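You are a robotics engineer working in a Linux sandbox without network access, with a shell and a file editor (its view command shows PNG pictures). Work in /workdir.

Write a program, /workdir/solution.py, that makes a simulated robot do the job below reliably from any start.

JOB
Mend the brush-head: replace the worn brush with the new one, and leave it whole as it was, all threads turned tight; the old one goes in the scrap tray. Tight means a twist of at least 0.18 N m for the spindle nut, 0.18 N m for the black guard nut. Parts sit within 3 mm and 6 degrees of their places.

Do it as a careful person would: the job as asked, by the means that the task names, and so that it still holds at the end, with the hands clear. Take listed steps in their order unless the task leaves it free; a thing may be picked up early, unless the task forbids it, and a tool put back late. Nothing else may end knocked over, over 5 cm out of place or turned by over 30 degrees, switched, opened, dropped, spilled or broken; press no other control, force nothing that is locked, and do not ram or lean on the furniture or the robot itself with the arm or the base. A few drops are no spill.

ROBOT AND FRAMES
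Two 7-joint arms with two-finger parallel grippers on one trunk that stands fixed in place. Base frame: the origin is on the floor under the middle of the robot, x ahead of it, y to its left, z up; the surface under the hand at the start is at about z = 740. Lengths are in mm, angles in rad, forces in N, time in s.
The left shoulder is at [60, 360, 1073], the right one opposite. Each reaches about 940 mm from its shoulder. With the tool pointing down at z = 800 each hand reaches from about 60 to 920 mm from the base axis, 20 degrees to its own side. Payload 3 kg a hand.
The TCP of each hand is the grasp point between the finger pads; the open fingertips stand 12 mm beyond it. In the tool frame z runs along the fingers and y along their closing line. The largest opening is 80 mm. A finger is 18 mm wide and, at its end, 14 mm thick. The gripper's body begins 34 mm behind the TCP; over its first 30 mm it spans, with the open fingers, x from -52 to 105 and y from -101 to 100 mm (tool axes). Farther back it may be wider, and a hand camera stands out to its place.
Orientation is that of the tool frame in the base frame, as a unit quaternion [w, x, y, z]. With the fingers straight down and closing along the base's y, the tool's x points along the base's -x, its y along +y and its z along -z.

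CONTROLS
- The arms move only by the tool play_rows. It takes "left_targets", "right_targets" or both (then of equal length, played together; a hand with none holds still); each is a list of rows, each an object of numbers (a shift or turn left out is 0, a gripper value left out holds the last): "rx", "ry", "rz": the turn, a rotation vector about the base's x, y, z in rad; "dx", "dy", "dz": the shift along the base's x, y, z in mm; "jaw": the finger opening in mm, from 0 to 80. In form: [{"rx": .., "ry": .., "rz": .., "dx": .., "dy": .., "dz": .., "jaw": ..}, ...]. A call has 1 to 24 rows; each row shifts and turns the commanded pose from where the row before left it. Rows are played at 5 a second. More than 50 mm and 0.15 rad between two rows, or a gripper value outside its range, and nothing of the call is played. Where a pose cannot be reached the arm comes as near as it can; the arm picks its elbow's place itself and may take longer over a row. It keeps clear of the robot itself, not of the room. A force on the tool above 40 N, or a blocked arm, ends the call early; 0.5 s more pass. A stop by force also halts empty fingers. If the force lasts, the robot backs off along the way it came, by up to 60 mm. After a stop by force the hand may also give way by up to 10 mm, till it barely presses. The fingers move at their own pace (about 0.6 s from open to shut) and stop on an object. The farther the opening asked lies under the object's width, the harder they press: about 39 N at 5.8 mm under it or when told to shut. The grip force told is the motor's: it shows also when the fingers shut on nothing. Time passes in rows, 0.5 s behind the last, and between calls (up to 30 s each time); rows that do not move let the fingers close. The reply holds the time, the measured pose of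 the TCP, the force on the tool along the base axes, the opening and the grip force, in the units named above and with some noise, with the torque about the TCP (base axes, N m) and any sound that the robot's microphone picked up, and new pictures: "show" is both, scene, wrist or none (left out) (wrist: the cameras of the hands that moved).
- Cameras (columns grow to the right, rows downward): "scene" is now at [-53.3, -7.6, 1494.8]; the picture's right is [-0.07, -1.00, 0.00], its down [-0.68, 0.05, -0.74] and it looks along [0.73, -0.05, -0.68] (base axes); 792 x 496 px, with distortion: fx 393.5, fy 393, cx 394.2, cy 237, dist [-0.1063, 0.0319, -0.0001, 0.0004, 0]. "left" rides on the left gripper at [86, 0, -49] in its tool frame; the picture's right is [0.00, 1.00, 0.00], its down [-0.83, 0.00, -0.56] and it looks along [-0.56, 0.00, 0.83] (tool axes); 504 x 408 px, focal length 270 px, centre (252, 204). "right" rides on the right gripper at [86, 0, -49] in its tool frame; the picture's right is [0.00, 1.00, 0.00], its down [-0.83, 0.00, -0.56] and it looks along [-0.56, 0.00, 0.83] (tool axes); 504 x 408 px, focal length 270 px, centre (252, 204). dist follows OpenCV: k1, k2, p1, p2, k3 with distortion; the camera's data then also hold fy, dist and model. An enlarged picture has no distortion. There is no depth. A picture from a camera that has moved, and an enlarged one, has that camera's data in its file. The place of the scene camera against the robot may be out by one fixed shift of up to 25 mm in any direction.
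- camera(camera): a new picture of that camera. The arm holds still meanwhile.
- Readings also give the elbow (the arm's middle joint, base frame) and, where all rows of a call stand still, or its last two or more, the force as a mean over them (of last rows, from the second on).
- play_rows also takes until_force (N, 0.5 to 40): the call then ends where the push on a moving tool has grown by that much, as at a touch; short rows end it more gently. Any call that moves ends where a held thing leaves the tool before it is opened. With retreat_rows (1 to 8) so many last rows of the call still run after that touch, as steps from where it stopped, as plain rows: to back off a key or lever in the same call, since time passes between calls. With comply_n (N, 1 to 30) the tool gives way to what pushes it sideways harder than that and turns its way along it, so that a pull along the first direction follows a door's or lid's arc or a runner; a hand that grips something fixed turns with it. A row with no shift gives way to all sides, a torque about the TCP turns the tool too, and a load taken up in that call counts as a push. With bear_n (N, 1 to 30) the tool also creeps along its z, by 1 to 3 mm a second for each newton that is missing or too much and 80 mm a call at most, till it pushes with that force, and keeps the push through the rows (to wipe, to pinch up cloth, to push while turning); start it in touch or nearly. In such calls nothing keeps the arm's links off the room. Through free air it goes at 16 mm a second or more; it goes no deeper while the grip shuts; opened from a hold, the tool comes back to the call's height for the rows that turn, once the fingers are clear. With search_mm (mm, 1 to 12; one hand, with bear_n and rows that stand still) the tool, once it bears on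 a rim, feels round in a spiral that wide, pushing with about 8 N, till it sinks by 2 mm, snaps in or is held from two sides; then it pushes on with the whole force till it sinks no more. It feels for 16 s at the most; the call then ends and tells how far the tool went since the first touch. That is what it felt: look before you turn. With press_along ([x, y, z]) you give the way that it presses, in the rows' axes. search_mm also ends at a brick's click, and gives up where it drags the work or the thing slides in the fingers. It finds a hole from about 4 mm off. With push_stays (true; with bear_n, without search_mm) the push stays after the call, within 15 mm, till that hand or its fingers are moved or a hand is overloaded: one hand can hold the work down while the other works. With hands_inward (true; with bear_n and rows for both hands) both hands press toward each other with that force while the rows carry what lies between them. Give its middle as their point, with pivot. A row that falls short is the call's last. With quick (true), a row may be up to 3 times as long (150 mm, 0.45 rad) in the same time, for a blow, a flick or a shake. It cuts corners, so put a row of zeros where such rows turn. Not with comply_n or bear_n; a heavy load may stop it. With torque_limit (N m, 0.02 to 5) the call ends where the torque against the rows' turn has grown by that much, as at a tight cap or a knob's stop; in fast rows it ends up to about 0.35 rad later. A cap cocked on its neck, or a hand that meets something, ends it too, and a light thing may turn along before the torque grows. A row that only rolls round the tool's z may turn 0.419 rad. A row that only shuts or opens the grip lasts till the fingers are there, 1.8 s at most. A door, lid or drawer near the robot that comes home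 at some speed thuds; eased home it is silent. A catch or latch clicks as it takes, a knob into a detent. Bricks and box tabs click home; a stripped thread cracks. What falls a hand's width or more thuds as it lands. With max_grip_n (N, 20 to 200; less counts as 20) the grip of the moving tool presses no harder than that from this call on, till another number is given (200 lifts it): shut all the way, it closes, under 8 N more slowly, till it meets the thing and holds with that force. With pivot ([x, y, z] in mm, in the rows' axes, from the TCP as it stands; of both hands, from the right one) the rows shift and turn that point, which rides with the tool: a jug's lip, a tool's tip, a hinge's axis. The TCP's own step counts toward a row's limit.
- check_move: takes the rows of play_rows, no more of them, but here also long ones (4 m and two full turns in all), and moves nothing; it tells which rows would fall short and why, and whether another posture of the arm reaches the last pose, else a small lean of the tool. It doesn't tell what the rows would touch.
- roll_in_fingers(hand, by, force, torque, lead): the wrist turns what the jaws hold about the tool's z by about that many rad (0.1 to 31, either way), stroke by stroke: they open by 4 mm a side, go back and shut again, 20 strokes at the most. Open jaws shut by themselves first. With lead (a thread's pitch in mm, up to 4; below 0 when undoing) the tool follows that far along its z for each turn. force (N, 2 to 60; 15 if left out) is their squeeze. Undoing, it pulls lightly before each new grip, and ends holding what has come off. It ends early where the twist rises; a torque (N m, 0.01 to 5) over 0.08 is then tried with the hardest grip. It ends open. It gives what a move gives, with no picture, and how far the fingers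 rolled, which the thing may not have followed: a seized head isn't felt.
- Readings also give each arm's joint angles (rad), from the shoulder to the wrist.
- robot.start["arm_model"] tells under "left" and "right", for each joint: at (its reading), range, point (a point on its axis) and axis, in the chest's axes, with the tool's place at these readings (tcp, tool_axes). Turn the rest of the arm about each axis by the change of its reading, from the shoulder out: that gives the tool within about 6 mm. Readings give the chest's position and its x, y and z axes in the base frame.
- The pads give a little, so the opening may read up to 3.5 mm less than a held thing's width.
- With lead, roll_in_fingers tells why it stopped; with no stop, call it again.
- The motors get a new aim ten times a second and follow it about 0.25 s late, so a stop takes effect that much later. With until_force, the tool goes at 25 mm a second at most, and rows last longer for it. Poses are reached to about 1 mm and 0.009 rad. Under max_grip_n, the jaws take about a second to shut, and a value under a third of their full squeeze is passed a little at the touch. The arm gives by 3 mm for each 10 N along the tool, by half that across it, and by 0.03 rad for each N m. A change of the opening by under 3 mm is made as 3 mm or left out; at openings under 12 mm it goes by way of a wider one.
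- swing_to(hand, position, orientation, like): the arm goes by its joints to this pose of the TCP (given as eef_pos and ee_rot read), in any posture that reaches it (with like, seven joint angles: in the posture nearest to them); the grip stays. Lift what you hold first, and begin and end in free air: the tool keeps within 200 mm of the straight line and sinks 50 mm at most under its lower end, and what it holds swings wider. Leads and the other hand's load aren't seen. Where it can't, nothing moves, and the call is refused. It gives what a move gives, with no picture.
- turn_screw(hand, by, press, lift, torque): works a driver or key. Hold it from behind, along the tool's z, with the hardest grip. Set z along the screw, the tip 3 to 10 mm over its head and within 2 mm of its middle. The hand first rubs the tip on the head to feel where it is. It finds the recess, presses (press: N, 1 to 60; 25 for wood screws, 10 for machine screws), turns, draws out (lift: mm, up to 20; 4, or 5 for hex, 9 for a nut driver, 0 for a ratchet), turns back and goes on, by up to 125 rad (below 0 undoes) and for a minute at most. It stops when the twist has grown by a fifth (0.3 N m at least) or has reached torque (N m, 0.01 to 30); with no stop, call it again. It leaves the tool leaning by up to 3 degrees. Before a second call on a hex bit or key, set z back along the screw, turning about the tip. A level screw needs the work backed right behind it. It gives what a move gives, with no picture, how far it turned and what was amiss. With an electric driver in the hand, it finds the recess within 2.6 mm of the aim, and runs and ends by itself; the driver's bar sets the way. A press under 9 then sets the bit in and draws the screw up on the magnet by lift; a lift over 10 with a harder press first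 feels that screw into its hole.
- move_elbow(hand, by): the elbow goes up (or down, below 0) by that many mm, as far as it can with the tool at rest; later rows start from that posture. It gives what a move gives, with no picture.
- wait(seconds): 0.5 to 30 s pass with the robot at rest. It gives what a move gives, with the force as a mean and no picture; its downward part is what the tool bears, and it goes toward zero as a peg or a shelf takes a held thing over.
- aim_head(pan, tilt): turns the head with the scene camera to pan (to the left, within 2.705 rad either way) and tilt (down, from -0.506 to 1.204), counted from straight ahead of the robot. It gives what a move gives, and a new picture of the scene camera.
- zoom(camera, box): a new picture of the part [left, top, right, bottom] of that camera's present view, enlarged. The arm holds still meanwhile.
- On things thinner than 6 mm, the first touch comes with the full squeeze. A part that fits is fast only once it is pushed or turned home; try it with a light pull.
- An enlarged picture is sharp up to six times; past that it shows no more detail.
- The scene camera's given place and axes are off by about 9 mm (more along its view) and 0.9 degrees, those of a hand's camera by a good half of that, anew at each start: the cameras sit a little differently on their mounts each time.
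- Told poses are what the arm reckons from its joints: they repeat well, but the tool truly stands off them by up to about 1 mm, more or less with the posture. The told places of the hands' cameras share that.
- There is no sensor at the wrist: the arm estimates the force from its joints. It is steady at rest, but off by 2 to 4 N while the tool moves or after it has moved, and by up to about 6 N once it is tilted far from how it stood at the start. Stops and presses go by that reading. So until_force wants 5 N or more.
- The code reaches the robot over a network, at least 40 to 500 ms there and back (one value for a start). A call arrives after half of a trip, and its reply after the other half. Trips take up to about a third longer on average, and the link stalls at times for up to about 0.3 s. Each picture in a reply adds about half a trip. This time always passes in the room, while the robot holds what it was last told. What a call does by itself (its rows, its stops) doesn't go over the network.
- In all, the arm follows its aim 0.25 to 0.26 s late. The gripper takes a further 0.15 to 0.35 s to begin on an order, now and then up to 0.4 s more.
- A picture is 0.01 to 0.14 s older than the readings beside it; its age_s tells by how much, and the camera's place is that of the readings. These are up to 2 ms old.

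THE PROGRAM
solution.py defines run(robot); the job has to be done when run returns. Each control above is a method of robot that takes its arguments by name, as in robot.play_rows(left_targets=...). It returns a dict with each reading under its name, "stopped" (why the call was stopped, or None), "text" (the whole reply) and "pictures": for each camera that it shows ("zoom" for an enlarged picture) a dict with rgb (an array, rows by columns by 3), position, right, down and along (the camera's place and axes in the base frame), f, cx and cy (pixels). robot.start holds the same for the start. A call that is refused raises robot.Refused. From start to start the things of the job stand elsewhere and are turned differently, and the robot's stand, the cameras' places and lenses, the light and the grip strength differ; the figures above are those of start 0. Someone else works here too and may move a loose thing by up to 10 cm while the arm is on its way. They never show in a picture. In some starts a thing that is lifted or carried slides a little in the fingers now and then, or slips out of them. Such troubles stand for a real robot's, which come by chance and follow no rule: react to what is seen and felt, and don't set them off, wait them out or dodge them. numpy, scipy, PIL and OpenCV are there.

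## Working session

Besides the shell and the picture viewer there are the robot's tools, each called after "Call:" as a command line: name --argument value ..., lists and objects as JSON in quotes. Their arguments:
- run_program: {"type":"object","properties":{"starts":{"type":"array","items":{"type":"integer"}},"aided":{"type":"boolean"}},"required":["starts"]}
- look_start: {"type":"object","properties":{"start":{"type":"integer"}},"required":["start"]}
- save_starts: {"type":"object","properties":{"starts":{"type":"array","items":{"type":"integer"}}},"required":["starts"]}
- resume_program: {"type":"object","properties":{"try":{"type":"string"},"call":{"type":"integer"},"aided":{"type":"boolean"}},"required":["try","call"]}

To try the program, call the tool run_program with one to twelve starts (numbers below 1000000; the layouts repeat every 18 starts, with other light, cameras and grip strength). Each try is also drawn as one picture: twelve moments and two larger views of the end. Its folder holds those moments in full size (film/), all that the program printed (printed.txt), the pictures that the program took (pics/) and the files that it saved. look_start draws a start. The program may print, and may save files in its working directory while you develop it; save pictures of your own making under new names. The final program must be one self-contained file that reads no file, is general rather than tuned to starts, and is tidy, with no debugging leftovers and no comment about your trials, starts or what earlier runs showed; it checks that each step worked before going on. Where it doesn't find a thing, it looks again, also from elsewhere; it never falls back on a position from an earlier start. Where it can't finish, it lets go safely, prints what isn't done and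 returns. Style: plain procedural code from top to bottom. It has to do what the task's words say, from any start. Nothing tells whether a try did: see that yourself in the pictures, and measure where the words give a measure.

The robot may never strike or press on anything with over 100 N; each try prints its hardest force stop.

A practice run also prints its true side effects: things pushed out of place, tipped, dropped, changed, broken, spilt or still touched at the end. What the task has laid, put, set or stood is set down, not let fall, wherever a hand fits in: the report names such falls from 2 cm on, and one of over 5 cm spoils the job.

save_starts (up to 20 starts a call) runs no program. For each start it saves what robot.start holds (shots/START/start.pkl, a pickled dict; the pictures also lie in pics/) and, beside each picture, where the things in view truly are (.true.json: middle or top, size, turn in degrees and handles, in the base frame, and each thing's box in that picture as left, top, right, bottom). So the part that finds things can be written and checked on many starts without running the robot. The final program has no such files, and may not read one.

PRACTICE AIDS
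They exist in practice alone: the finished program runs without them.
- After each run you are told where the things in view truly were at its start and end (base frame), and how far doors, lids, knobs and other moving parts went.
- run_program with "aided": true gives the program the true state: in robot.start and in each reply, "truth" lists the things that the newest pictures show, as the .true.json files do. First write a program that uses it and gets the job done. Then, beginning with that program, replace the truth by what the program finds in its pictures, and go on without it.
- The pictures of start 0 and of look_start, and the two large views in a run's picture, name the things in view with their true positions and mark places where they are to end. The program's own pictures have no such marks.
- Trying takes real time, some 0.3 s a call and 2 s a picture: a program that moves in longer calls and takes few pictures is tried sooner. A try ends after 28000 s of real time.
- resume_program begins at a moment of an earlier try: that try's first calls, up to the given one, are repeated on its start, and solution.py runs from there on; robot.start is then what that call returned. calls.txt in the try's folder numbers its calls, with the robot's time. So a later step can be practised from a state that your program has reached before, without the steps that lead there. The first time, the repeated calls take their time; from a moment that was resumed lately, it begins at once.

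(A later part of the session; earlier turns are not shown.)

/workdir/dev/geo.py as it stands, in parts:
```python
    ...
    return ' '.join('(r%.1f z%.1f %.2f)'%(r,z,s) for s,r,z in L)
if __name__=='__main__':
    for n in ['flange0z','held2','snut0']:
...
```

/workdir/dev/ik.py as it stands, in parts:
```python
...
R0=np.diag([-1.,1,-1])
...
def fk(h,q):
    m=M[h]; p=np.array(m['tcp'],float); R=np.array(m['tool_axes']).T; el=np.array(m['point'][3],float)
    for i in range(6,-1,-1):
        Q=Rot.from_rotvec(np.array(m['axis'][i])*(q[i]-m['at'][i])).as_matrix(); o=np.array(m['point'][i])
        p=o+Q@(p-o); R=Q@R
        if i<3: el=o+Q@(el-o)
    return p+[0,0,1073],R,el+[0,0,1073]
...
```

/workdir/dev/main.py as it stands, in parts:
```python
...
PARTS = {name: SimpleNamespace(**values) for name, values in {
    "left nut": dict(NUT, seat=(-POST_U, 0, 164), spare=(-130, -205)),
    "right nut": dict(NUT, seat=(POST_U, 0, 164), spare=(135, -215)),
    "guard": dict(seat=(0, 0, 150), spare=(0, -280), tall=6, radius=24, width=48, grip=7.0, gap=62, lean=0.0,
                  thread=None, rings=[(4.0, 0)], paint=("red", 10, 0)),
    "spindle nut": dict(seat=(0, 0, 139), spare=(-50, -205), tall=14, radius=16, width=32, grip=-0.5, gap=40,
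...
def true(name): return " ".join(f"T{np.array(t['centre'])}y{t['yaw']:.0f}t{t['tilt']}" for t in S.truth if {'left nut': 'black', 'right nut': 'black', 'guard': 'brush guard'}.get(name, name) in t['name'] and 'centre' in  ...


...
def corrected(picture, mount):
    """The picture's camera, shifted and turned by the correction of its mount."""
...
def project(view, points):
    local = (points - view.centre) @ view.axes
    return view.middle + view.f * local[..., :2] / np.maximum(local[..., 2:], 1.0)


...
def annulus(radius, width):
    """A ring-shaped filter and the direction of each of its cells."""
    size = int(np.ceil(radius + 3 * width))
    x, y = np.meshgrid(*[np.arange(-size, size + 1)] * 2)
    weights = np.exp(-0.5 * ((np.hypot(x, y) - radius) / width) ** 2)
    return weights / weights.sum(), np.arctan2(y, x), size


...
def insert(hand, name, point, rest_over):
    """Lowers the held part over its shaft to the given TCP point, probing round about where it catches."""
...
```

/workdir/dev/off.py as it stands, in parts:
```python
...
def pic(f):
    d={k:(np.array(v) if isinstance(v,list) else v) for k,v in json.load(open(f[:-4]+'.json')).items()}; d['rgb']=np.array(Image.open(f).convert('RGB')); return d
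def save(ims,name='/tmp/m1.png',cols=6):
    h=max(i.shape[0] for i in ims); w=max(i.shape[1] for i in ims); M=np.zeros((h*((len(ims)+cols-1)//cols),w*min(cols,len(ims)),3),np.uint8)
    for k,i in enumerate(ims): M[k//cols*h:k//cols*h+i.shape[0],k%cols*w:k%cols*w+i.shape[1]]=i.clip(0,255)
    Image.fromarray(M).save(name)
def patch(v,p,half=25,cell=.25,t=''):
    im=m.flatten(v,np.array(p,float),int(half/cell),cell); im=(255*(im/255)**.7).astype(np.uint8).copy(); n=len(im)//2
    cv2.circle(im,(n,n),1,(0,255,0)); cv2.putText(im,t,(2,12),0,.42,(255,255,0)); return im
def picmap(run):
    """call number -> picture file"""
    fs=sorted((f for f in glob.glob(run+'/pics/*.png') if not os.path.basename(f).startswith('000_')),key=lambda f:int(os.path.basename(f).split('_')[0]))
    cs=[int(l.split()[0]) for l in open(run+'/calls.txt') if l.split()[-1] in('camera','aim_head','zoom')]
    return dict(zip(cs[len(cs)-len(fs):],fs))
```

Call:
run_program --starts '[119,120,121,122,123,124,125,126,127,128,129,130]' --aided true

```text
start 119: the program ran to its end; ended at 1373 s after 614 calls; force stops 0; side effects: ph worn was dropped, not set down; ph brown was dropped, not set down; ph green was dropped, not set down; ph nut was dropped, not set down; ph flange was dropped, not set down; ph guard was dropped, not set down; picture: runs/017_start119/film.png
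truly, at the start (base frame, mm): new brush middle [758.0, 248.0, 766.0], turned -128.0 degrees; green brush middle [783.0, 45.0, 840.0], turned -78.0 degrees; steel flange middle [783.0, 45.0, 859.0], turned -78.0 degrees; brush guard middle [783.0, 45.0, 891.0], turned -78.0 degrees; spindle nut middle [783.0, 45.0, 872.0], turned -78.0 degrees; black guard nut middle [766.0, 121.0, 897.0], turned -78.0 degrees; black guard nut middle [799.0, -31.0, 897.0], turned -78.0 degrees; worn brush middle [783.0, 45.0, 800.0], turned -78.0 degrees; scrap tray top [916.0, -212.0, 756.0], turned -78.0 degrees
truly, at the end (base frame, mm): new brush middle [873.0, 93.0, 766.0], turned 1.0 degrees; blue spacer middle [688.0, -80.0, 758.0], turned 42.0 degrees; green brush middle [692.0, 6.0, 781.0], turned -79.0 degrees; steel flange middle [647.0, -7.0, 769.0], turned -176.0 degrees; brush guard middle [642.0, 21.0, 759.0], turned -89.0 degrees; spindle nut middle [706.0, 51.0, 759.0], turned -178.0 degrees; black guard nut middle [716.0, -41.0, 759.0], turned -40.0 degrees; black guard nut middle [637.0, -148.0, 747.0], turned 124.0 degrees; worn brush middle [722.0, -72.0, 776.0], turned -96.0 degrees; scrap tray top [916.0, -212.0, 756.0], turned -78.0 degrees; polisher gearbox middle [782.0, 45.0, 826.0], turned -78.0 degrees; polisher kit board middle [787.0, 46.0, 751.0], turned -78.0 degrees; brush-head leaflet middle [984.0, 335.0, 873.0], turned -78.0 degrees; scrap tray middle [916.0, -212.0, 764.0], turned -78.0 degrees

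start 120: the program ran to its end; ended at 1011 s after 566 calls; force stops 0; side effects: ph worn was dropped, not set down; ph nut was dropped, not set down; ph green was dropped, not set down; ph guard was dropped, not set down; ph flange was dropped, not set down; ph brown was dropped, not set down; picture: runs/017_start120/film.png
truly, at the start (base frame, mm): new brush middle [667.0, 386.0, 766.0], turned -147.0 degrees; green brush middle [704.0, 89.0, 840.0], turned -78.0 degrees; steel flange middle [704.0, 89.0, 859.0], turned -78.0 degrees; brush guard middle [704.0, 89.0, 891.0], turned -78.0 degrees; spindle nut middle [704.0, 89.0, 872.0], turned -78.0 degrees; black guard nut middle [689.0, 165.0, 897.0], turned -78.0 degrees; black guard nut middle [720.0, 12.0, 897.0], turned -78.0 degrees; worn brush middle [704.0, 89.0, 800.0], turned -78.0 degrees; scrap tray top [835.0, -170.0, 756.0], turned -78.0 degrees
truly, at the end (base frame, mm): new brush middle [586.0, 171.0, 781.0], turned -136.0 degrees; blue spacer middle [598.0, -34.0, 758.0], turned 92.0 degrees; green brush middle [608.0, 92.0, 770.0], turned -117.0 degrees; steel flange middle [631.0, 58.0, 766.0], turned -156.0 degrees; brush guard middle [570.0, 74.0, 759.0], turned -55.0 degrees; spindle nut middle [540.0, 82.0, 773.0], turned 78.0 degrees; black guard nut middle [622.0, 155.0, 765.0], turned 101.0 degrees; black guard nut middle [597.0, -67.0, 759.0], turned -174.0 degrees; worn brush middle [623.0, -52.0, 767.0], turned -10.0 degrees; scrap tray top [835.0, -171.0, 756.0], turned -78.0 degrees; polisher gearbox middle [705.0, 88.0, 826.0], turned -78.0 degrees; polisher kit board middle [710.0, 89.0, 751.0], turned -78.0 degrees; brush-head leaflet middle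 [910.0, 376.0, 873.0], turned -78.0 degrees

start 121: the program ran to its end; ended at 181 s after 109 calls; force stops 0; side effects: none; picture: runs/017_start121/film.png
truly, at the start (base frame, mm): new brush middle [715.0, 243.0, 766.0], turned 99.0 degrees; green brush middle [720.0, 75.0, 840.0], turned -83.0 degrees; steel flange middle [720.0, 75.0, 859.0], turned -83.0 degrees; brush guard middle [720.0, 75.0, 891.0], turned -83.0 degrees; spindle nut middle [720.0, 75.0, 872.0], turned -83.0 degrees; black guard nut middle [711.0, 152.0, 897.0], turned -83.0 degrees; black guard nut middle [729.0, -3.0, 897.0], turned -83.0 degrees; worn brush middle [720.0, 75.0, 800.0], turned -83.0 degrees; scrap tray top [827.0, -195.0, 756.0], turned -83.0 degrees; scrap tray middle [827.0, -195.0, 764.0], turned -83.0 degrees; polisher gearbox middle [720.0, 75.0, 826.0], turned -83.0 degrees
truly, at the end (base frame, mm): new brush middle [715.0, 243.0, 766.0], turned 99.0 degrees; green brush middle [720.0, 74.0, 840.0], turned -83.0 degrees; steel flange middle [720.0, 74.0, 859.0], turned -83.0 degrees; brush guard middle [720.0, 74.0, 891.0], turned -83.0 degrees; black guard nut middle [627.0, 157.0, 759.0], turned -60.0 degrees; black guard nut middle [729.0, -3.0, 897.0], turned -83.0 degrees; worn brush middle [720.0, 74.0, 800.0], turned -83.0 degrees; scrap tray top [827.0, -195.0, 756.0], turned -83.0 degrees; polisher gearbox middle [720.0, 74.0, 826.0], turned -83.0 degrees; polisher kit board middle [725.0, 75.0, 751.0], turned -83.0 degrees; brush-head leaflet middle [964.0, 314.0, 873.0], turned -83.0 degrees; scrap tray middle [827.0, -195.0, 764.0], turned -83.0 degrees

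start 122: the program ran to its end; ended at 715 s after 395 calls; force stops 0; side effects: ph nut0 on the floor; ph worn was dropped, not set down; ph nut was dropped, not set down; ph guard was dropped, not set down; ph green was dropped, not set down; ph flange was dropped, not set down; picture: runs/017_start122/film.png
truly, at the start (base frame, mm): new brush middle [726.0, 122.0, 766.0], turned -169.0 degrees; green brush middle [652.0, -46.0, 840.0], turned -93.0 degrees; steel flange middle [652.0, -46.0, 859.0], turned -93.0 degrees; brush guard middle [652.0, -46.0, 891.0], turned -93.0 degrees; spindle nut middle [652.0, -46.0, 872.0], turned -93.0 degrees; black guard nut middle [656.0, 31.0, 897.0], turned -93.0 degrees; black guard nut middle [648.0, -124.0, 897.0], turned -93.0 degrees; worn brush middle [652.0, -46.0, 800.0], turned -93.0 degrees; scrap tray top [712.0, -330.0, 756.0], turned -93.0 degrees; scrap tray middle [712.0, -330.0, 764.0], turned -93.0 degrees; polisher gearbox middle [652.0, -46.0, 826.0], turned -93.0 degrees; polisher kit board middle [657.0, -47.0, 751.0], turned -93.0 degrees
truly, at the end (base frame, mm):

start 123: the program ran to its end; ended at 774 s after 361 calls; force stops 0; side effects: ph worn was dropped, not set down; ph guard was dropped, not set down; ph nut was dropped, not set down; ph flange was dropped, not set down; ph brown was dropped, not set down; ph green was dropped, not set down; picture: runs/017_start123/film.png
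truly, at the start (base frame, mm): new brush middle [820.0, 251.0, 766.0], turned 123.0 degrees; green brush middle [710.0, 29.0, 840.0], turned -97.0 degrees; steel flange middle [710.0, 29.0, 859.0], turned -97.0 degrees; brush guard middle [710.0, 29.0, 891.0], turned -97.0 degrees; spindle nut middle [710.0, 29.0, 872.0], turned -97.0 degrees; black guard nut middle [720.0, 107.0, 897.0], turned -97.0 degrees; black guard nut middle [700.0, -48.0, 897.0], turned -97.0 degrees; worn brush middle [710.0, 29.0, 800.0], turned -97.0 degrees; scrap tray top [750.0, -258.0, 756.0], turned -97.0 degrees; scrap tray middle [750.0, -258.0, 764.0], turned -97.0 degrees; polisher gearbox middle [710.0, 29.0, 826.0], turned -97.0 degrees
truly, at the end (base frame, mm): new brush middle [834.0, 88.0, 766.0], turned 62.0 degrees; blue spacer middle [563.0, -29.0, 769.0], turned 17.0 degrees; green brush middle [615.0, 40.0, 766.0], turned -93.0 degrees; steel flange middle [554.0, 13.0, 768.0], turned 175.0 degrees; brush guard middle [542.0, 24.0, 756.0], turned -55.0 degrees; spindle nut middle [631.0, -50.0, 767.0], turned 82.0 degrees; black guard nut middle [625.0, 145.0, 759.0], turned 18.0 degrees; black guard nut middle [533.0, -71.0, 747.0], turned -38.0 degrees; worn brush middle [629.0, 13.0, 783.0], turned 163.0 degrees; scrap tray top [750.0, -258.0, 756.0], turned -97.0 degrees; polisher gearbox middle [710.0, 29.0, 826.0], turned -97.0 degrees; polisher kit board middle [715.0, 29.0, 751.0], turned -97.0 degrees; brush-head leaflet middle [1003.0, 228.0, 873.0], turned -97.0 degrees; scrap tray middle [750.0, -258.0, 764.0], turned -97.0 degrees

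start 124: the program ran to its end; ended at 1685 s after 873 calls; force stops 0; side effects: ph green was dropped, not set down; ph nut was dropped, not set down; ph guard was dropped, not set down; ph flange was dropped, not set down; picture: runs/017_start124/film.png
truly, at the start (base frame, mm): new brush middle [755.0, 279.0, 766.0], turned -123.0 degrees; green brush middle [706.0, -27.0, 840.0], turned -96.0 degrees; steel flange middle [706.0, -27.0, 859.0], turned -96.0 degrees; brush guard middle [706.0, -27.0, 891.0], turned -96.0 degrees; spindle nut middle [706.0, -27.0, 872.0], turned -96.0 degrees; black guard nut middle [714.0, 51.0, 897.0], turned -96.0 degrees; black guard nut middle [698.0, -105.0, 897.0], turned -96.0 degrees; worn brush middle [706.0, -27.0, 800.0], turned -96.0 degrees; scrap tray top [752.0, -313.0, 756.0], turned -96.0 degrees; scrap tray middle [752.0, -313.0, 764.0], turned -96.0 degrees
truly, at the end (base frame, mm): new brush middle [829.0, -1.0, 766.0], turned -41.0 degrees; blue spacer middle [613.0, -83.0, 765.0], turned 24.0 degrees; green brush middle [604.0, -26.0, 767.0], turned -102.0 degrees; steel flange middle [584.0, -61.0, 757.0], turned 123.0 degrees; brush guard middle [539.0, -5.0, 753.0], turned -96.0 degrees; spindle nut middle [629.0, 2.0, 759.0], turned -169.0 degrees; black guard nut middle [641.0, 81.0, 759.0], turned -145.0 degrees; black guard nut middle [353.0, -77.0, 747.0], turned -41.0 degrees; worn brush middle [703.0, -27.0, 806.0], turned -90.0 degrees; scrap tray top [752.0, -313.0, 756.0], turned -96.0 degrees; polisher gearbox middle [700.0, -26.0, 831.0], turned -96.0 degrees; polisher kit board middle [711.0, -28.0, 751.0], turned -96.0 degrees; brush-head leaflet middle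 [989.0, 185.0, 873.0], turned -96.0 degrees; scrap tray middle [752.0, -313.0, 764.0], turned -96.0 degrees

start 125: the program ran to its end; ended at 657 s after 406 calls; force stops 0; side effects: ph worn was dropped, not set down; ph guard was dropped, not set down; ph nut was dropped, not set down; ph green was dropped, not set down; ph flange was dropped, not set down; picture: runs/017_start125/film.png
truly, at the start (base frame, mm): new brush middle [731.0, 111.0, 766.0], turned 128.0 degrees; green brush middle [651.0, -61.0, 840.0], turned -97.0 degrees; steel flange middle [651.0, -61.0, 859.0], turned -97.0 degrees; brush guard middle [651.0, -61.0, 891.0], turned -97.0 degrees; black guard nut middle [662.0, 16.0, 897.0], turned -97.0 degrees; black guard nut middle [641.0, -138.0, 897.0], turned -97.0 degrees; worn brush middle [651.0, -61.0, 800.0], turned -97.0 degrees; scrap tray top [690.0, -348.0, 756.0], turned -97.0 degrees; scrap tray middle [690.0, -348.0, 764.0], turned -97.0 degrees; polisher gearbox middle [651.0, -61.0, 826.0], turned -97.0 degrees; polisher kit board middle [656.0, -62.0, 751.0], turned -97.0 degrees
truly, at the end (base frame, mm): new brush middle [556.0, 67.0, 775.0], turned 68.0 degrees; blue spacer middle [462.0, -118.0, 753.0], turned -64.0 degrees; green brush middle [541.0, -37.0, 780.0], turned -91.0 degrees; steel flange middle [492.0, -69.0, 754.0], turned -14.0 degrees; brush guard middle [556.0, -52.0, 759.0], turned -96.0 degrees; spindle nut middle [592.0, -48.0, 767.0], turned 98.0 degrees; black guard nut middle [307.0, 190.0, 753.0], turned 58.0 degrees; black guard nut middle [415.0, -193.0, 753.0], turned 45.0 degrees; worn brush middle [552.0, -192.0, 771.0], turned -106.0 degrees; scrap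 tray top [690.0, -348.0, 756.0], turned -97.0 degrees; polisher gearbox middle [652.0, -61.0, 826.0], turned -97.0 degrees; polisher kit board middle [657.0, -62.0, 751.0], turned -97.0 degrees; brush-head leaflet middle [947.0, 144.0, 873.0], turned -98.0 degrees; scrap tray middle [690.0, -348.0, 764.0], turned -97.0 degrees

start 126: the program ran to its end; ended at 328 s after 166 calls; force stops 0; side effects: none; picture: runs/017_start126/film.png
truly, at the start (base frame, mm): new brush middle [684.0, 192.0, 766.0], turned 155.0 degrees; green brush middle [659.0, -37.0, 840.0], turned -93.0 degrees; steel flange middle [659.0, -37.0, 859.0], turned -93.0 degrees; brush guard middle [659.0, -37.0, 891.0], turned -93.0 degrees; spindle nut middle [659.0, -37.0, 872.0], turned -93.0 degrees; black guard nut middle [663.0, 41.0, 897.0], turned -93.0 degrees; black guard nut middle [654.0, -114.0, 897.0], turned -93.0 degrees; worn brush middle [659.0, -37.0, 800.0], turned -93.0 degrees; scrap tray top [718.0, -320.0, 756.0], turned -93.0 degrees; scrap tray middle [718.0, -320.0, 764.0], turned -93.0 degrees; polisher gearbox middle [659.0, -37.0, 826.0], turned -93.0 degrees; polisher kit board middle [664.0, -37.0, 751.0], turned -93.0 degrees
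truly, at the end (base frame, mm):

start 127: the program crashed; ended at 667 s after 380 calls; force stops 0; side effects: ph worn was dropped, not set down; ph green was dropped, not set down; ph nut was dropped, not set down; ph guard was dropped, not set down; picture: runs/017_start127/film.png
truly, at the start (base frame, mm): new brush middle [756.0, 250.0, 766.0], turned -7.0 degrees; green brush middle [762.0, 11.0, 840.0], turned -76.0 degrees; steel flange middle [762.0, 11.0, 859.0], turned -76.0 degrees; brush guard middle [762.0, 11.0, 891.0], turned -76.0 degrees; spindle nut middle [762.0, 11.0, 872.0], turned -76.0 degrees; black guard nut middle [743.0, 87.0, 897.0], turned -76.0 degrees; black guard nut middle [780.0, -65.0, 897.0], turned -76.0 degrees; worn brush middle [762.0, 11.0, 800.0], turned -76.0 degrees; scrap tray top [901.0, -243.0, 756.0], turned -76.0 degrees; polisher gearbox middle [762.0, 11.0, 826.0], turned -76.0 degrees
truly, at the end (base frame, mm): new brush middle [756.0, 250.0, 766.0], turned -7.0 degrees; blue spacer middle [708.0, -65.0, 766.0], turned -71.0 degrees; green brush middle [660.0, -21.0, 789.0], turned -82.0 degrees; steel flange middle [677.0, -78.0, 760.0], turned 45.0 degrees; brush guard middle [652.0, 38.0, 759.0], turned -86.0 degrees; black guard nut middle [611.0, 66.0, 759.0], turned 125.0 degrees; black guard nut middle [540.0, 7.0, 753.0], turned -137.0 degrees; worn brush middle [672.0, -134.0, 766.0], turned -36.0 degrees; scrap tray top [902.0, -243.0, 756.0], turned -76.0 degrees; scrap tray middle [902.0, -243.0, 764.0], turned -76.0 degrees; polisher gearbox middle [762.0, 11.0, 826.0], turned -76.0 degrees; polisher kit board middle [767.0, 12.0, 751.0], turned -76.0 degrees
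Traceback (most recent call last):
  File "solution.py", line 1117, in run
    else: fetch(hand,name,max(0,work_pose(hand,name)[1]))
          ~~~~~^^^^^^^^^^^^^^^^^^^^^^^^^^^^^^^^^^^^^^^^^^
  File "solution.py", line 748, in fetch
    top = S.loose[name]
          ~~~~~~~^^^^^^
KeyError: 'worn brush'

start 128: the program ran to its end; ended at 825 s after 406 calls; force stops 0; side effects: ph worn was dropped, not set down; ph brown was dropped, not set down; ph flange was dropped, not set down; ph nut was dropped, not set down; ph guard was dropped, not set down; ph green was dropped, not set down; picture: runs/017_start128/film.png
truly, at the start (base frame, mm): new brush middle [630.0, 285.0, 766.0], turned 67.0 degrees; green brush middle [626.0, 10.0, 840.0], turned -89.0 degrees; steel flange middle [626.0, 10.0, 859.0], turned -89.0 degrees; brush guard middle [626.0, 10.0, 891.0], turned -89.0 degrees; spindle nut middle [626.0, 10.0, 872.0], turned -89.0 degrees; black guard nut middle [624.0, 88.0, 897.0], turned -89.0 degrees; black guard nut middle [628.0, -68.0, 897.0], turned -89.0 degrees; worn brush middle [626.0, 10.0, 800.0], turned -89.0 degrees; scrap tray top [708.0, -268.0, 756.0], turned -89.0 degrees; scrap tray middle [708.0, -268.0, 764.0], turned -89.0 degrees; polisher gearbox middle [626.0, 10.0, 826.0], turned -89.0 degrees; polisher kit board middle [631.0, 10.0, 751.0], turned -89.0 degrees; brush-head leaflet middle [884.0, 262.0, 873.0], turned -89.0 degrees
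truly, at the end (base frame, mm): new brush middle [712.0, 131.0, 766.0], turned 174.0 degrees; blue spacer middle [556.0, -56.0, 772.0], turned -104.0 degrees; green brush middle [503.0, -26.0, 775.0], turned -62.0 degrees; steel flange middle [452.0, -32.0, 745.0], turned -180.0 degrees; brush guard middle [541.0, 9.0, 764.0], turned -87.0 degrees; spindle nut middle [533.0, 27.0, 769.0], turned -153.0 degrees; black guard nut middle [486.0, 121.0, 759.0], turned -156.0 degrees; black guard nut middle [427.0, -124.0, 747.0], turned 54.0 degrees; worn brush middle [564.0, -143.0, 771.0], turned -90.0 degrees; scrap tray top [708.0, -268.0, 756.0], turned -89.0 degrees; brush-head leaflet middle [884.0, 262.0, 873.0], turned -89.0 degrees; polisher gearbox middle [626.0, 10.0, 826.0], turned -88.0 degrees; polisher kit board middle [631.0, 10.0, 751.0], turned -89.0 degrees; scrap tray middle [708.0, -268.0, 764.0], turned -89.0 degrees

start 129: the program ran to its end; ended at 116 s after 121 calls; force stops 0; side effects: none; picture: runs/017_start129/film.png
truly, at the start (base frame, mm): new brush middle [728.0, 309.0, 766.0], turned -54.0 degrees; green brush middle [721.0, 73.0, 840.0], turned -77.0 degrees; steel flange middle [721.0, 73.0, 859.0], turned -77.0 degrees; brush guard middle [721.0, 73.0, 891.0], turned -77.0 degrees; black guard nut middle [703.0, 149.0, 897.0], turned -77.0 degrees; black guard nut middle [739.0, -3.0, 897.0], turned -77.0 degrees; worn brush middle [721.0, 73.0, 800.0], turned -77.0 degrees; scrap tray top [859.0, -182.0, 756.0], turned -77.0 degrees
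truly, at the end (base frame, mm): new brush middle [728.0, 309.0, 766.0], turned -54.0 degrees; green brush middle [721.0, 73.0, 840.0], turned -77.0 degrees; steel flange middle [721.0, 73.0, 859.0], turned -77.0 degrees; brush guard middle [721.0, 73.0, 891.0], turned -77.0 degrees; spindle nut middle [721.0, 73.0, 872.0], turned -77.0 degrees; black guard nut middle [703.0, 149.0, 897.0], turned -77.0 degrees; black guard nut middle [739.0, -3.0, 897.0], turned -77.0 degrees; worn brush middle [721.0, 73.0, 800.0], turned -77.0 degrees; scrap tray top [859.0, -182.0, 756.0], turned -77.0 degrees; polisher gearbox middle [721.0, 73.0, 826.0], turned -77.0 degrees; polisher kit board middle [726.0, 74.0, 751.0], turned -77.0 degrees; brush-head leaflet middle [919.0, 391.0, 873.0], turned -77.0 degrees; scrap tray middle [859.0, -182.0, 764.0], turned -77.0 degrees
Setback: the brush-head was not found.
Setback: the brush-head was not found.
Setback: the brush-head was not found.
Setback: the brush-head was not found.

start 130: the program ran to its end; ended at 704 s after 362 calls; force stops 0; side effects: ph worn was dropped, not set down; ph brown was dropped, not set down; ph guard was dropped, not set down; ph flange was dropped, not set down; ph nut was dropped, not set down; ph green was dropped, not set down; picture: runs/017_start130/film.png
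truly, at the start (base frame, mm): new brush middle [762.0, 113.0, 766.0], turned 149.0 degrees; green brush middle [691.0, -112.0, 840.0], turned -100.0 degrees; steel flange middle [691.0, -112.0, 859.0], turned -100.0 degrees; brush guard middle [691.0, -112.0, 891.0], turned -100.0 degrees; spindle nut middle [691.0, -112.0, 872.0], turned -100.0 degrees; black guard nut middle [704.0, -35.0, 897.0], turned -100.0 degrees; black guard nut middle [678.0, -188.0, 897.0], turned -100.0 degrees; worn brush middle [691.0, -112.0, 800.0], turned -100.0 degrees; scrap tray top [718.0, -400.0, 756.0], turned -100.0 degrees; scrap tray middle [718.0, -400.0, 764.0], turned -100.0 degrees; polisher gearbox middle [691.0, -112.0, 826.0], turned -100.0 degrees; polisher kit board middle [696.0, -112.0, 751.0], turned -100.0 degrees
truly, at the end (base frame, mm): new brush middle [825.0, -62.0, 766.0], turned 11.0 degrees; green brush middle [579.0, -100.0, 780.0], turned -92.0 degrees; steel flange middle [610.0, -132.0, 757.0], turned -26.0 degrees; brush guard middle [566.0, -91.0, 759.0], turned -100.0 degrees; spindle nut middle [619.0, -89.0, 759.0], turned 122.0 degrees; black guard nut middle [641.0, 0.0, 765.0], turned -36.0 degrees; black guard nut middle [541.0, -198.0, 759.0], turned 152.0 degrees; worn brush middle [650.0, -148.0, 796.0], turned 124.0 degrees; scrap tray top [718.0, -400.0, 756.0], turned -100.0 degrees; polisher gearbox middle [691.0, -111.0, 826.0], turned -100.0 degrees; polisher kit board middle [696.0, -112.0, 751.0], turned -100.0 degrees; brush-head leaflet middle [1000.0, 87.0, 873.0], turned -99.0 degrees; scrap tray middle [718.0, -400.0, 764.0], turned -100.0 degrees
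```

```bash
cd /workdir
for s in 119 120 121 122 123 124 125 126 127 128 130; do echo "== $s: $(grep -c RESYNC runs/017_start$s/log.txt) resync"; grep -E 'DROP|SETBACK|GAVE' runs/017_start$s/log.txt | python -c "
import sys,re
o=[]
for l in sys.stdin:
    m=re.search(r'DROP (\D+) (-?\d+) (\w+) \[([^\]]*)\] tilt (\S+) yaw \S+ (\w+)',l)
    if m: o.append(m[1][:3]+'(%d,%d,%d)'%tuple(round(float(x)) for x in m[4].split())+'t%d'%float(m[5])+('!' if m[6]=='HARD' else ''))
    else: o.append('<'+l.split('] ',1)[1].strip().replace('SETBACK the ','')[:42]+'>')
print(' '.join(o))"; done; grep '^#' runs/017_start129/log.txt | head -8; tail -4 runs/017_start121/log.txt | cut -c1-200
```

```text
== 119: 9 resync
lef(-97,-128,19)t180 lef(-113,-139,19)t180 lef(-28,-19,69)t0! rig(332,-123,19)t180 rig(114,-135,19)t180 rig(156,-183,7)t180 gua(-2,-120,19)t0 <guard lies where no hand can get at it> <guard lies where no hand can get at it> spi(-19,-72,19)t180 <spindle nut lies where no hand can get at > <spindle nut lies where no hand can get at > fla(29,-113,29)t11! gre(-4,-106,46)t11! spa(65,-73,18)t0 <spacer could not be picked up> <spacer could not be picked up> wor(101,-84,36)t166! new(-26,99,26)t0 <new brush lies where no hand can get at it> <new brush lies where no hand can get at it>
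== 120: 13 resync
lef(-86,-72,26)t90! rig(158,-130,20)t180 rig(116,-138,20)t180 rig(111,-126,20)t180 gua(-9,-132,20)t180! spi(-29,-120,34)t0! fla(23,-104,32)t0! gre(-11,-108,44)t179! spa(60,-76,19)t0 <spacer could not be picked up> <spacer could not be picked up> wor(120,-109,25)t176! new(-153,29,27)t0 <new brush could not be picked up> <new brush could not be picked up>
== 121: 1 resync
lef(-167,-127,19)t0 lef(-94,-84,19)t0 <left nut slipped out of the fingers>
== 122: 13 resync
lef(-122,-125,19)t180 lef(-104,-110,19)t180 lef(-324,-933,-733)t0 rig(117,-142,19)t0 rig(98,-76,19)t0 rig(112,-137,19)t0 gua(-1,-83,24)t12! spi(-51,-92,25)t180! fla(21,-96,29)t13! gre(-19,-173,15)t180! <DROP spacer 2 False unseen> wor(-1,1,60)t0! <SETBACK something is in the way of the new> <SETBACK something is in the way of the new> <SETBACK something is in the way of the new>
== 123: 6 resync
lef(-109,-111,19)t0 lef(-96,-92,19)t180 lef(-104,-99,19)t180 rig(114,-135,19)t0 rig(115,-140,19)t0 rig(120,-164,7)t0 gua(25,-166,17)t7! spi(88,-68,27)t90! fla(35,-152,28)t17! gre(6,-93,40)t21! spa(76,-139,29)t166! wor(26,-79,43)t178! new(-73,116,26)t180!
== 124: 47 resync
lef(-111,-138,19)t0 lef(-105,-368,7)t0 lef(-96,-83,19)t0 rig(112,-126,19)t0 rig(85,-185,7)t0 rig(85,-346,7)t0 gua(-6,-162,14)t17! spi(-10,-89,19)t0 spi(-32,-103,19)t180 spi(-21,-81,19)t180 fla(43,-104,17)t0 fla(45,-117,17)t180! gre(8,-101,27)t178! spa(64,-86,25)t90! <worn brush slipped out of the fingers> <worn brush could not be picked up> <worn brush could not be picked up> new(-38,120,26)t180!
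== 125: 11 resync
lef(-102,-193,6)t0 lef(-114,-135,18)t0 lef(-203,-375,12)t90! rig(99,-81,22)t0 rig(161,-219,16)t90! gua(4,-99,22)t180! spi(-4,-62,30)t90! fla(31,-159,17)t19! gre(-9,-117,43)t0! spa(82,-183,16)t90! wor(129,-87,37)t11! <SETBACK something is in the way of the new> <SETBACK something is in the way of the new> <SETBACK something is in the way of the new>
== 126: 3 resync
lef(-94,-197,12)t90! rig(104,-90,19)t0 rig(78,-1,202)t0!
== 127: 11 resync
lef(-111,-133,19)t0 lef(-93,-72,19)t0 lef(-89,-132,19)t180 rig(101,-88,19)t0 rig(106,-97,19)t0 rig(-43,-189,13)t90! gua(-52,-102,19)t180! spi(-39,-176,7)t180 spi(-25,-96,33)t180! fla(63,-103,20)t169! gre(6,-108,49)t11! spa(61,-70,26)t44! <right hand was held up: out of reach>
== 128: 14 resync
lef(-101,-96,19)t0 lef(-112,-128,19)t0 lef(-115,-137,19)t0 rig(36,-235,6)t0 rig(86,-75,18)t0 rig(129,-203,6)t180 gua(-1,-84,24)t12! spi(-16,-163,7)t180 spi(-19,-93,29)t168! fla(37,-172,11)t14! gre(32,-121,38)t16! spa(64,-74,32)t12! wor(150,-67,30)t7! new(-119,87,26)t180!
== 130: 8 resync
lef(-99,-91,18)t0 lef(-109,-129,18)t0 lef(-102,-67,24)t148! rig(87,-186,6)t180 rig(109,-106,18)t180 rig(110,-134,18)t180 gua(0,-127,18)t0 <guard lies where no hand can get at it> <guard lies where no hand can get at it> spi(-6,-104,32)t0! fla(33,-77,16)t0 <SETBACK something is in the way of the fla> <flange lies where no hand can get at it> gre(8,-113,39)t0! spa(18,-23,67)t0! wor(43,-35,55)t180! new(-72,124,24)t180!
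# [0|0] ===== prepare
# [4|3] rough [688.18  66.87 840.  ] T[721.  73. 840.]y-77t0
# [7|5] pair 0.21411902 [719.84  66.09 915.04] 17.02776082198765
# [8|7] pair 0.2567547 [719.77  68.81 908.97] 14.276497353103444
# [10|9] pair 0.15850781 [720.72  68.07 908.85] 14.29129624366882
# [10|10] rough [687.12  66.23 840.  ] T[721.  73. 840.]y-77t0
# [13|12] pair 0.20187871 [719.09  65.98 915.59] 16.913642569669012
# [14|14] pair 0.27739716 [719.67  68.61 908.95] 14.290840903283321
[177.8|107] l n=15  at [-93.88 -84.36 109.33] e=[ -85.64    5.96 -100.67] yaw=-83 lean=0 eR=[  -1.   -2. 1566.] F=[ 0.4 -1.5 -1. ] Tz=-0.28 w=0.0 g=32.1 q=[ 0.09  0.49  0.25  2.03 -0.2   0.64  0.59] s
# [178|107] SETBACK the left nut slipped out of the fingers
[179.0|108] l n=1  at [-93.65 -84.19 109.63] e=[ 0.2 -0.2  0.3] yaw=6 lean=-0 eR=[0. 0. 0.] F=[ 0.2 -1.5 -0.3] Tz=-0.26 w=34.0 g=0.1 q=[ 0.09  0.49  0.25  2.03 -0.2   0.65  0.59]  
[180.5|109] l n=4  at [-94.1  -84.54 210.13] e=[-0.2   0.2   0.13] yaw=6 lean=-0 eR=[-0. -0.  0.] F=[-0.6 -0.8 -1.5] Tz=-0.19 w=34.0 g=0.1 q=[ 0.07  0.31  0.29  2.   -0.12  0.84  0.53]  
```

```bash
cd /workdir
cat > dev/dr.py <<'E'
from off import *
S=m.S; m.dbg=lambda *a:None
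def records():
    for run in sorted(glob.glob('/workdir/runs/017_*')):
        if not os.path.exists(run+'/drops.json'): continue
        pm=picmap(run)
        for r in json.load(open(run+'/drops.json')):
            r['run']=run[-3:]; r['files']=[pm[c] for c in r['calls']]; yield r
def load(r):
    S.head={h:np.array(v) for h,v in r['head'].items()}; S.mount={h:np.array(v) for h,v in r['mount'].items()}
    S.seated=set(r['seated']); S.loose={k:np.array(v) for k,v in r['loose'].items()}; S.direction=r['direction']; S.tray=np.array(r['tray'])
    return [m.corrected(pic(f),S.mount[h]) if 'scene' not in f else None for f,h in zip(r['files'],r['hands'])]
if __name__=='__main__':
    ims=[]
    for i,r in enumerate(records()):
        V=load(r); c=np.array(r['truth']['centre'],float); v=V[2]; p=m.project(v,c); R=int(max(45,m.PARTS[r['name']].radius*1.7 if r['name']!='guard' else 110))
        im=cv2.resize(cv2.getRectSubPix(v.rgb,(2*R,2*R),tuple(map(float,p))),(150,150),interpolation=cv2.INTER_CUBIC)
        cv2.putText(im,f"{i} {r['name'][:3]} t{r['truth']['tilt']}",(2,12),0,.45,(0,255,255)); ims.append(im)
    save(ims,cols=10); print(len(ims))
E
cd dev; python dr.py; mkdir -p /workdir/keep; cd /workdir/runs; python - <<'E'
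import sys; sys.path.insert(0,'/workdir/dev')
import dr,pickle
R=[]
for r in dr.records():
    r['pics']=[dr.pic(f) for f in r['files']]
    for p in r['pics']: p['rgb']=dr.cv2.imencode('.jpg',p['rgb'],[1,97])[1]
    R.append(r)
pickle.dump(R,open('/workdir/keep/drops017.pkl','wb'))
E
ls -la /workdir/keep
```

```text
56
total 21124
drwxr-xr-x 2 agent agent     4096 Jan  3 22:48 .
drwxr-xr-x 8 agent agent     4096 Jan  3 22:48 ..
-rw-r--r-- 1 agent agent 21622758 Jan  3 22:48 drops017.pkl
```

View /tmp/m1.png

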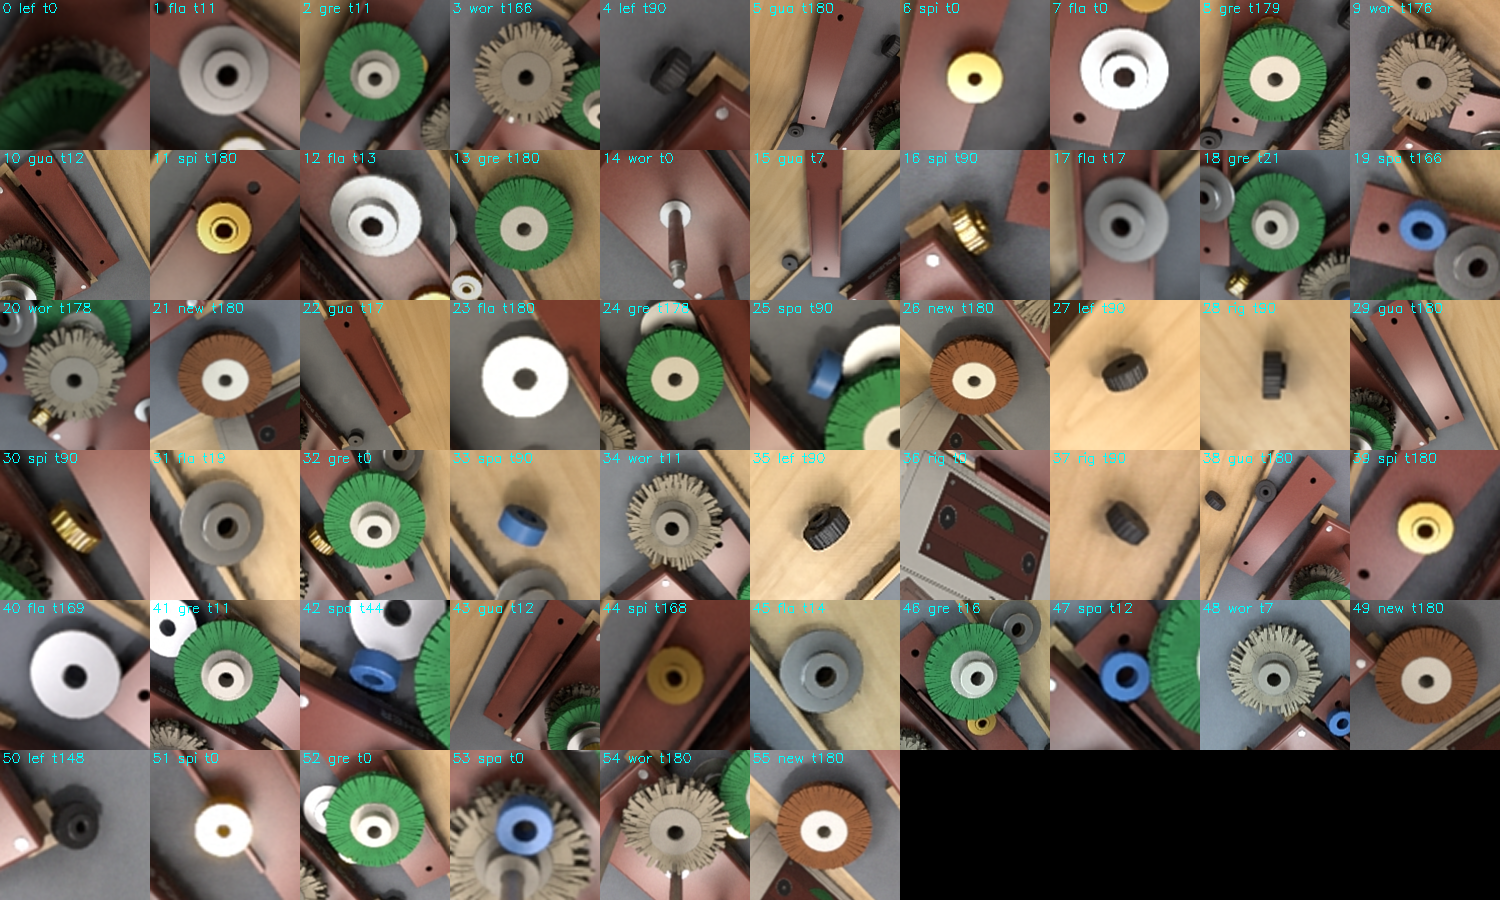

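```bash
cd /workdir
cat > /tmp/k.py <<'E'
import sys; sys.path.insert(0,'dev')
from ik import *
def R3(y,b,l): return Rot.from_euler('ZXY',np.radians([y,b,l])).as_matrix()@R0
def track(h,poses):
    q=np.array(M[h]['at']); 
    for (p0,a0),(p1,a1) in zip(poses,poses[1:]):
        for t in np.linspace(0,1,15):
            p=np.array(p0)*(1-t)+np.array(p1)*t; R=R3(*(np.array(a0)*(1-t)+np.array(a1)*t)); q0=q.copy()
            def f(q):
                P,Q,_=fk(h,q); return np.r_[(P-p)/300,Rot.from_matrix(Q@R.T).as_rotvec(),.02*(q-q0)]
            r=least_squares(f,q); q=r.x
        print('  ',a1,q,fk(h,q)[2],round(np.linalg.norm(r.fun[:6]),3))
P=[450,-60,950]
for path in ([(0,0,0),(90,0,0),(90,0,-90),(90,45,-90),(90,-45,-90)],[(0,0,0),(-30,0,0),(-90,0,90),(-90,45,90),(-90,-45,90)]):
    print(); track('right',[([480,-285,1150],(0,0,0))]+[(P,a) for a in path])
for t in json.load(open('shots/0/pics/000_scene.true.json'))['things']: print(t['name'],t.get('size'),end='; ')
E
python /tmp/k.py; cd dev; cat > /tmp/g.py <<'E'
import sys; sys.path.insert(0,'/workdir/dev')
from dr import *
R=list(records()); ims=[]
for i in (11,39,28,37,16,50):
    r=R[i]; V=load(r); c=np.array(r['truth']['centre'],float); print(i,r['truth'])
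    ims.append(patch(V[2],c+[0,0,7 if i in(11,39) else 0],half=25,cell=.2,t=str(i)))
save(ims)
E
python /tmp/g.py
```

```text
   (0, 0, 0) [ 0.27  0.01  0.39  2.4  -0.01  0.73  0.66] [ 129.33 -308.64 1387.94] 0.0
   (90, 0, 0) [ 0.26  0.01  0.4   2.4  -0.01  0.73 -0.91] [ 129.44 -308.66 1387.92] 0.0
   (90, 0, -90) [ 0.07  0.24  0.18  2.53  1.79  1.44 -2.79] [ 213.4  -334.1  1360.11] 0.0
   (90, 45, -90) [ 0.06  0.24  0.2   2.53  1.79  1.44 -2.  ] [ 213.75 -335.21 1360.02] 0.0
   (90, -45, -90) [ 0.09  0.24  0.17  2.53  1.79  1.44 -3.57] [ 213.09 -333.   1360.17] 0.0

   (0, 0, 0) [ 0.27  0.01  0.39  2.4  -0.01  0.73  0.66] [ 129.33 -308.64 1387.94] 0.0
   (-30, 0, 0) [ 0.27  0.01  0.38  2.4  -0.01  0.73  1.18] [ 129.31 -308.63 1387.94] 0.0
   (-90, 0, 90) [-0.05  0.25  0.3   2.53  1.77  1.42  0.35] [ 215.72 -343.01 1359.53] 0.0
   (-90, 45, 90) [-0.03  0.25  0.29  2.53  1.78  1.42 -0.44] [ 215.46 -341.86 1359.59] 0.0
   (-90, -45, 90) [-0.06  0.25  0.32  2.53  1.77  1.41  1.13] [ 216.01 -344.18 1359.43] 0.0
new brush [88.0, 84.0, 28.0]; green brush [88.0, 84.0, 28.0]; steel flange [52.0, 49.0, 11.0]; brush guard [190.0, 48.0, 14.0]; black guard nut [28.0, 28.0, 14.0]; black guard nut [28.0, 28.0, 14.0]; worn brush [88.0, 84.0, 28.0]; scrap tray [124.0, 124.0]; 11 {'name': 'spindle nut', 'centre': [563.0, 8.0, 765.0], 'size': [32.0, 32.0, 14.0], 'yaw': -167.0, 'tilt': 180, 'foot_top_z': [758.0, 772.0]}
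39 {'name': 'spindle nut', 'centre': [664.0, 13.0, 773.0], 'size': [32.0, 32.0, 14.0], 'yaw': 82.0, 'tilt': 180, 'foot_top_z': [766.0, 780.0]}
28 {'name': 'black guard nut', 'centre': [415.0, -193.0, 753.0], 'size': [28.0, 28.0, 14.0], 'yaw': 45.0, 'tilt': 90, 'foot_top_z': [735.0, 771.0]}
37 {'name': 'black guard nut', 'centre': [568.0, 8.0, 753.0], 'size': [28.0, 28.0, 14.0], 'yaw': 173.0, 'tilt': 90, 'foot_top_z': [735.0, 771.0]}
16 {'name': 'spindle nut', 'centre': [631.0, -50.0, 767.0], 'size': [32.0, 32.0, 14.0], 'yaw': 83.0, 'tilt': 90, 'foot_top_z': [746.0, 788.0]}
50 {'name': 'black guard nut', 'centre': [642.0, 0.0, 765.0], 'size': [28.0, 28.0, 14.0], 'yaw': -36.0, 'tilt': 148, 'foot_top_z': [749.0, 780.0]}
```

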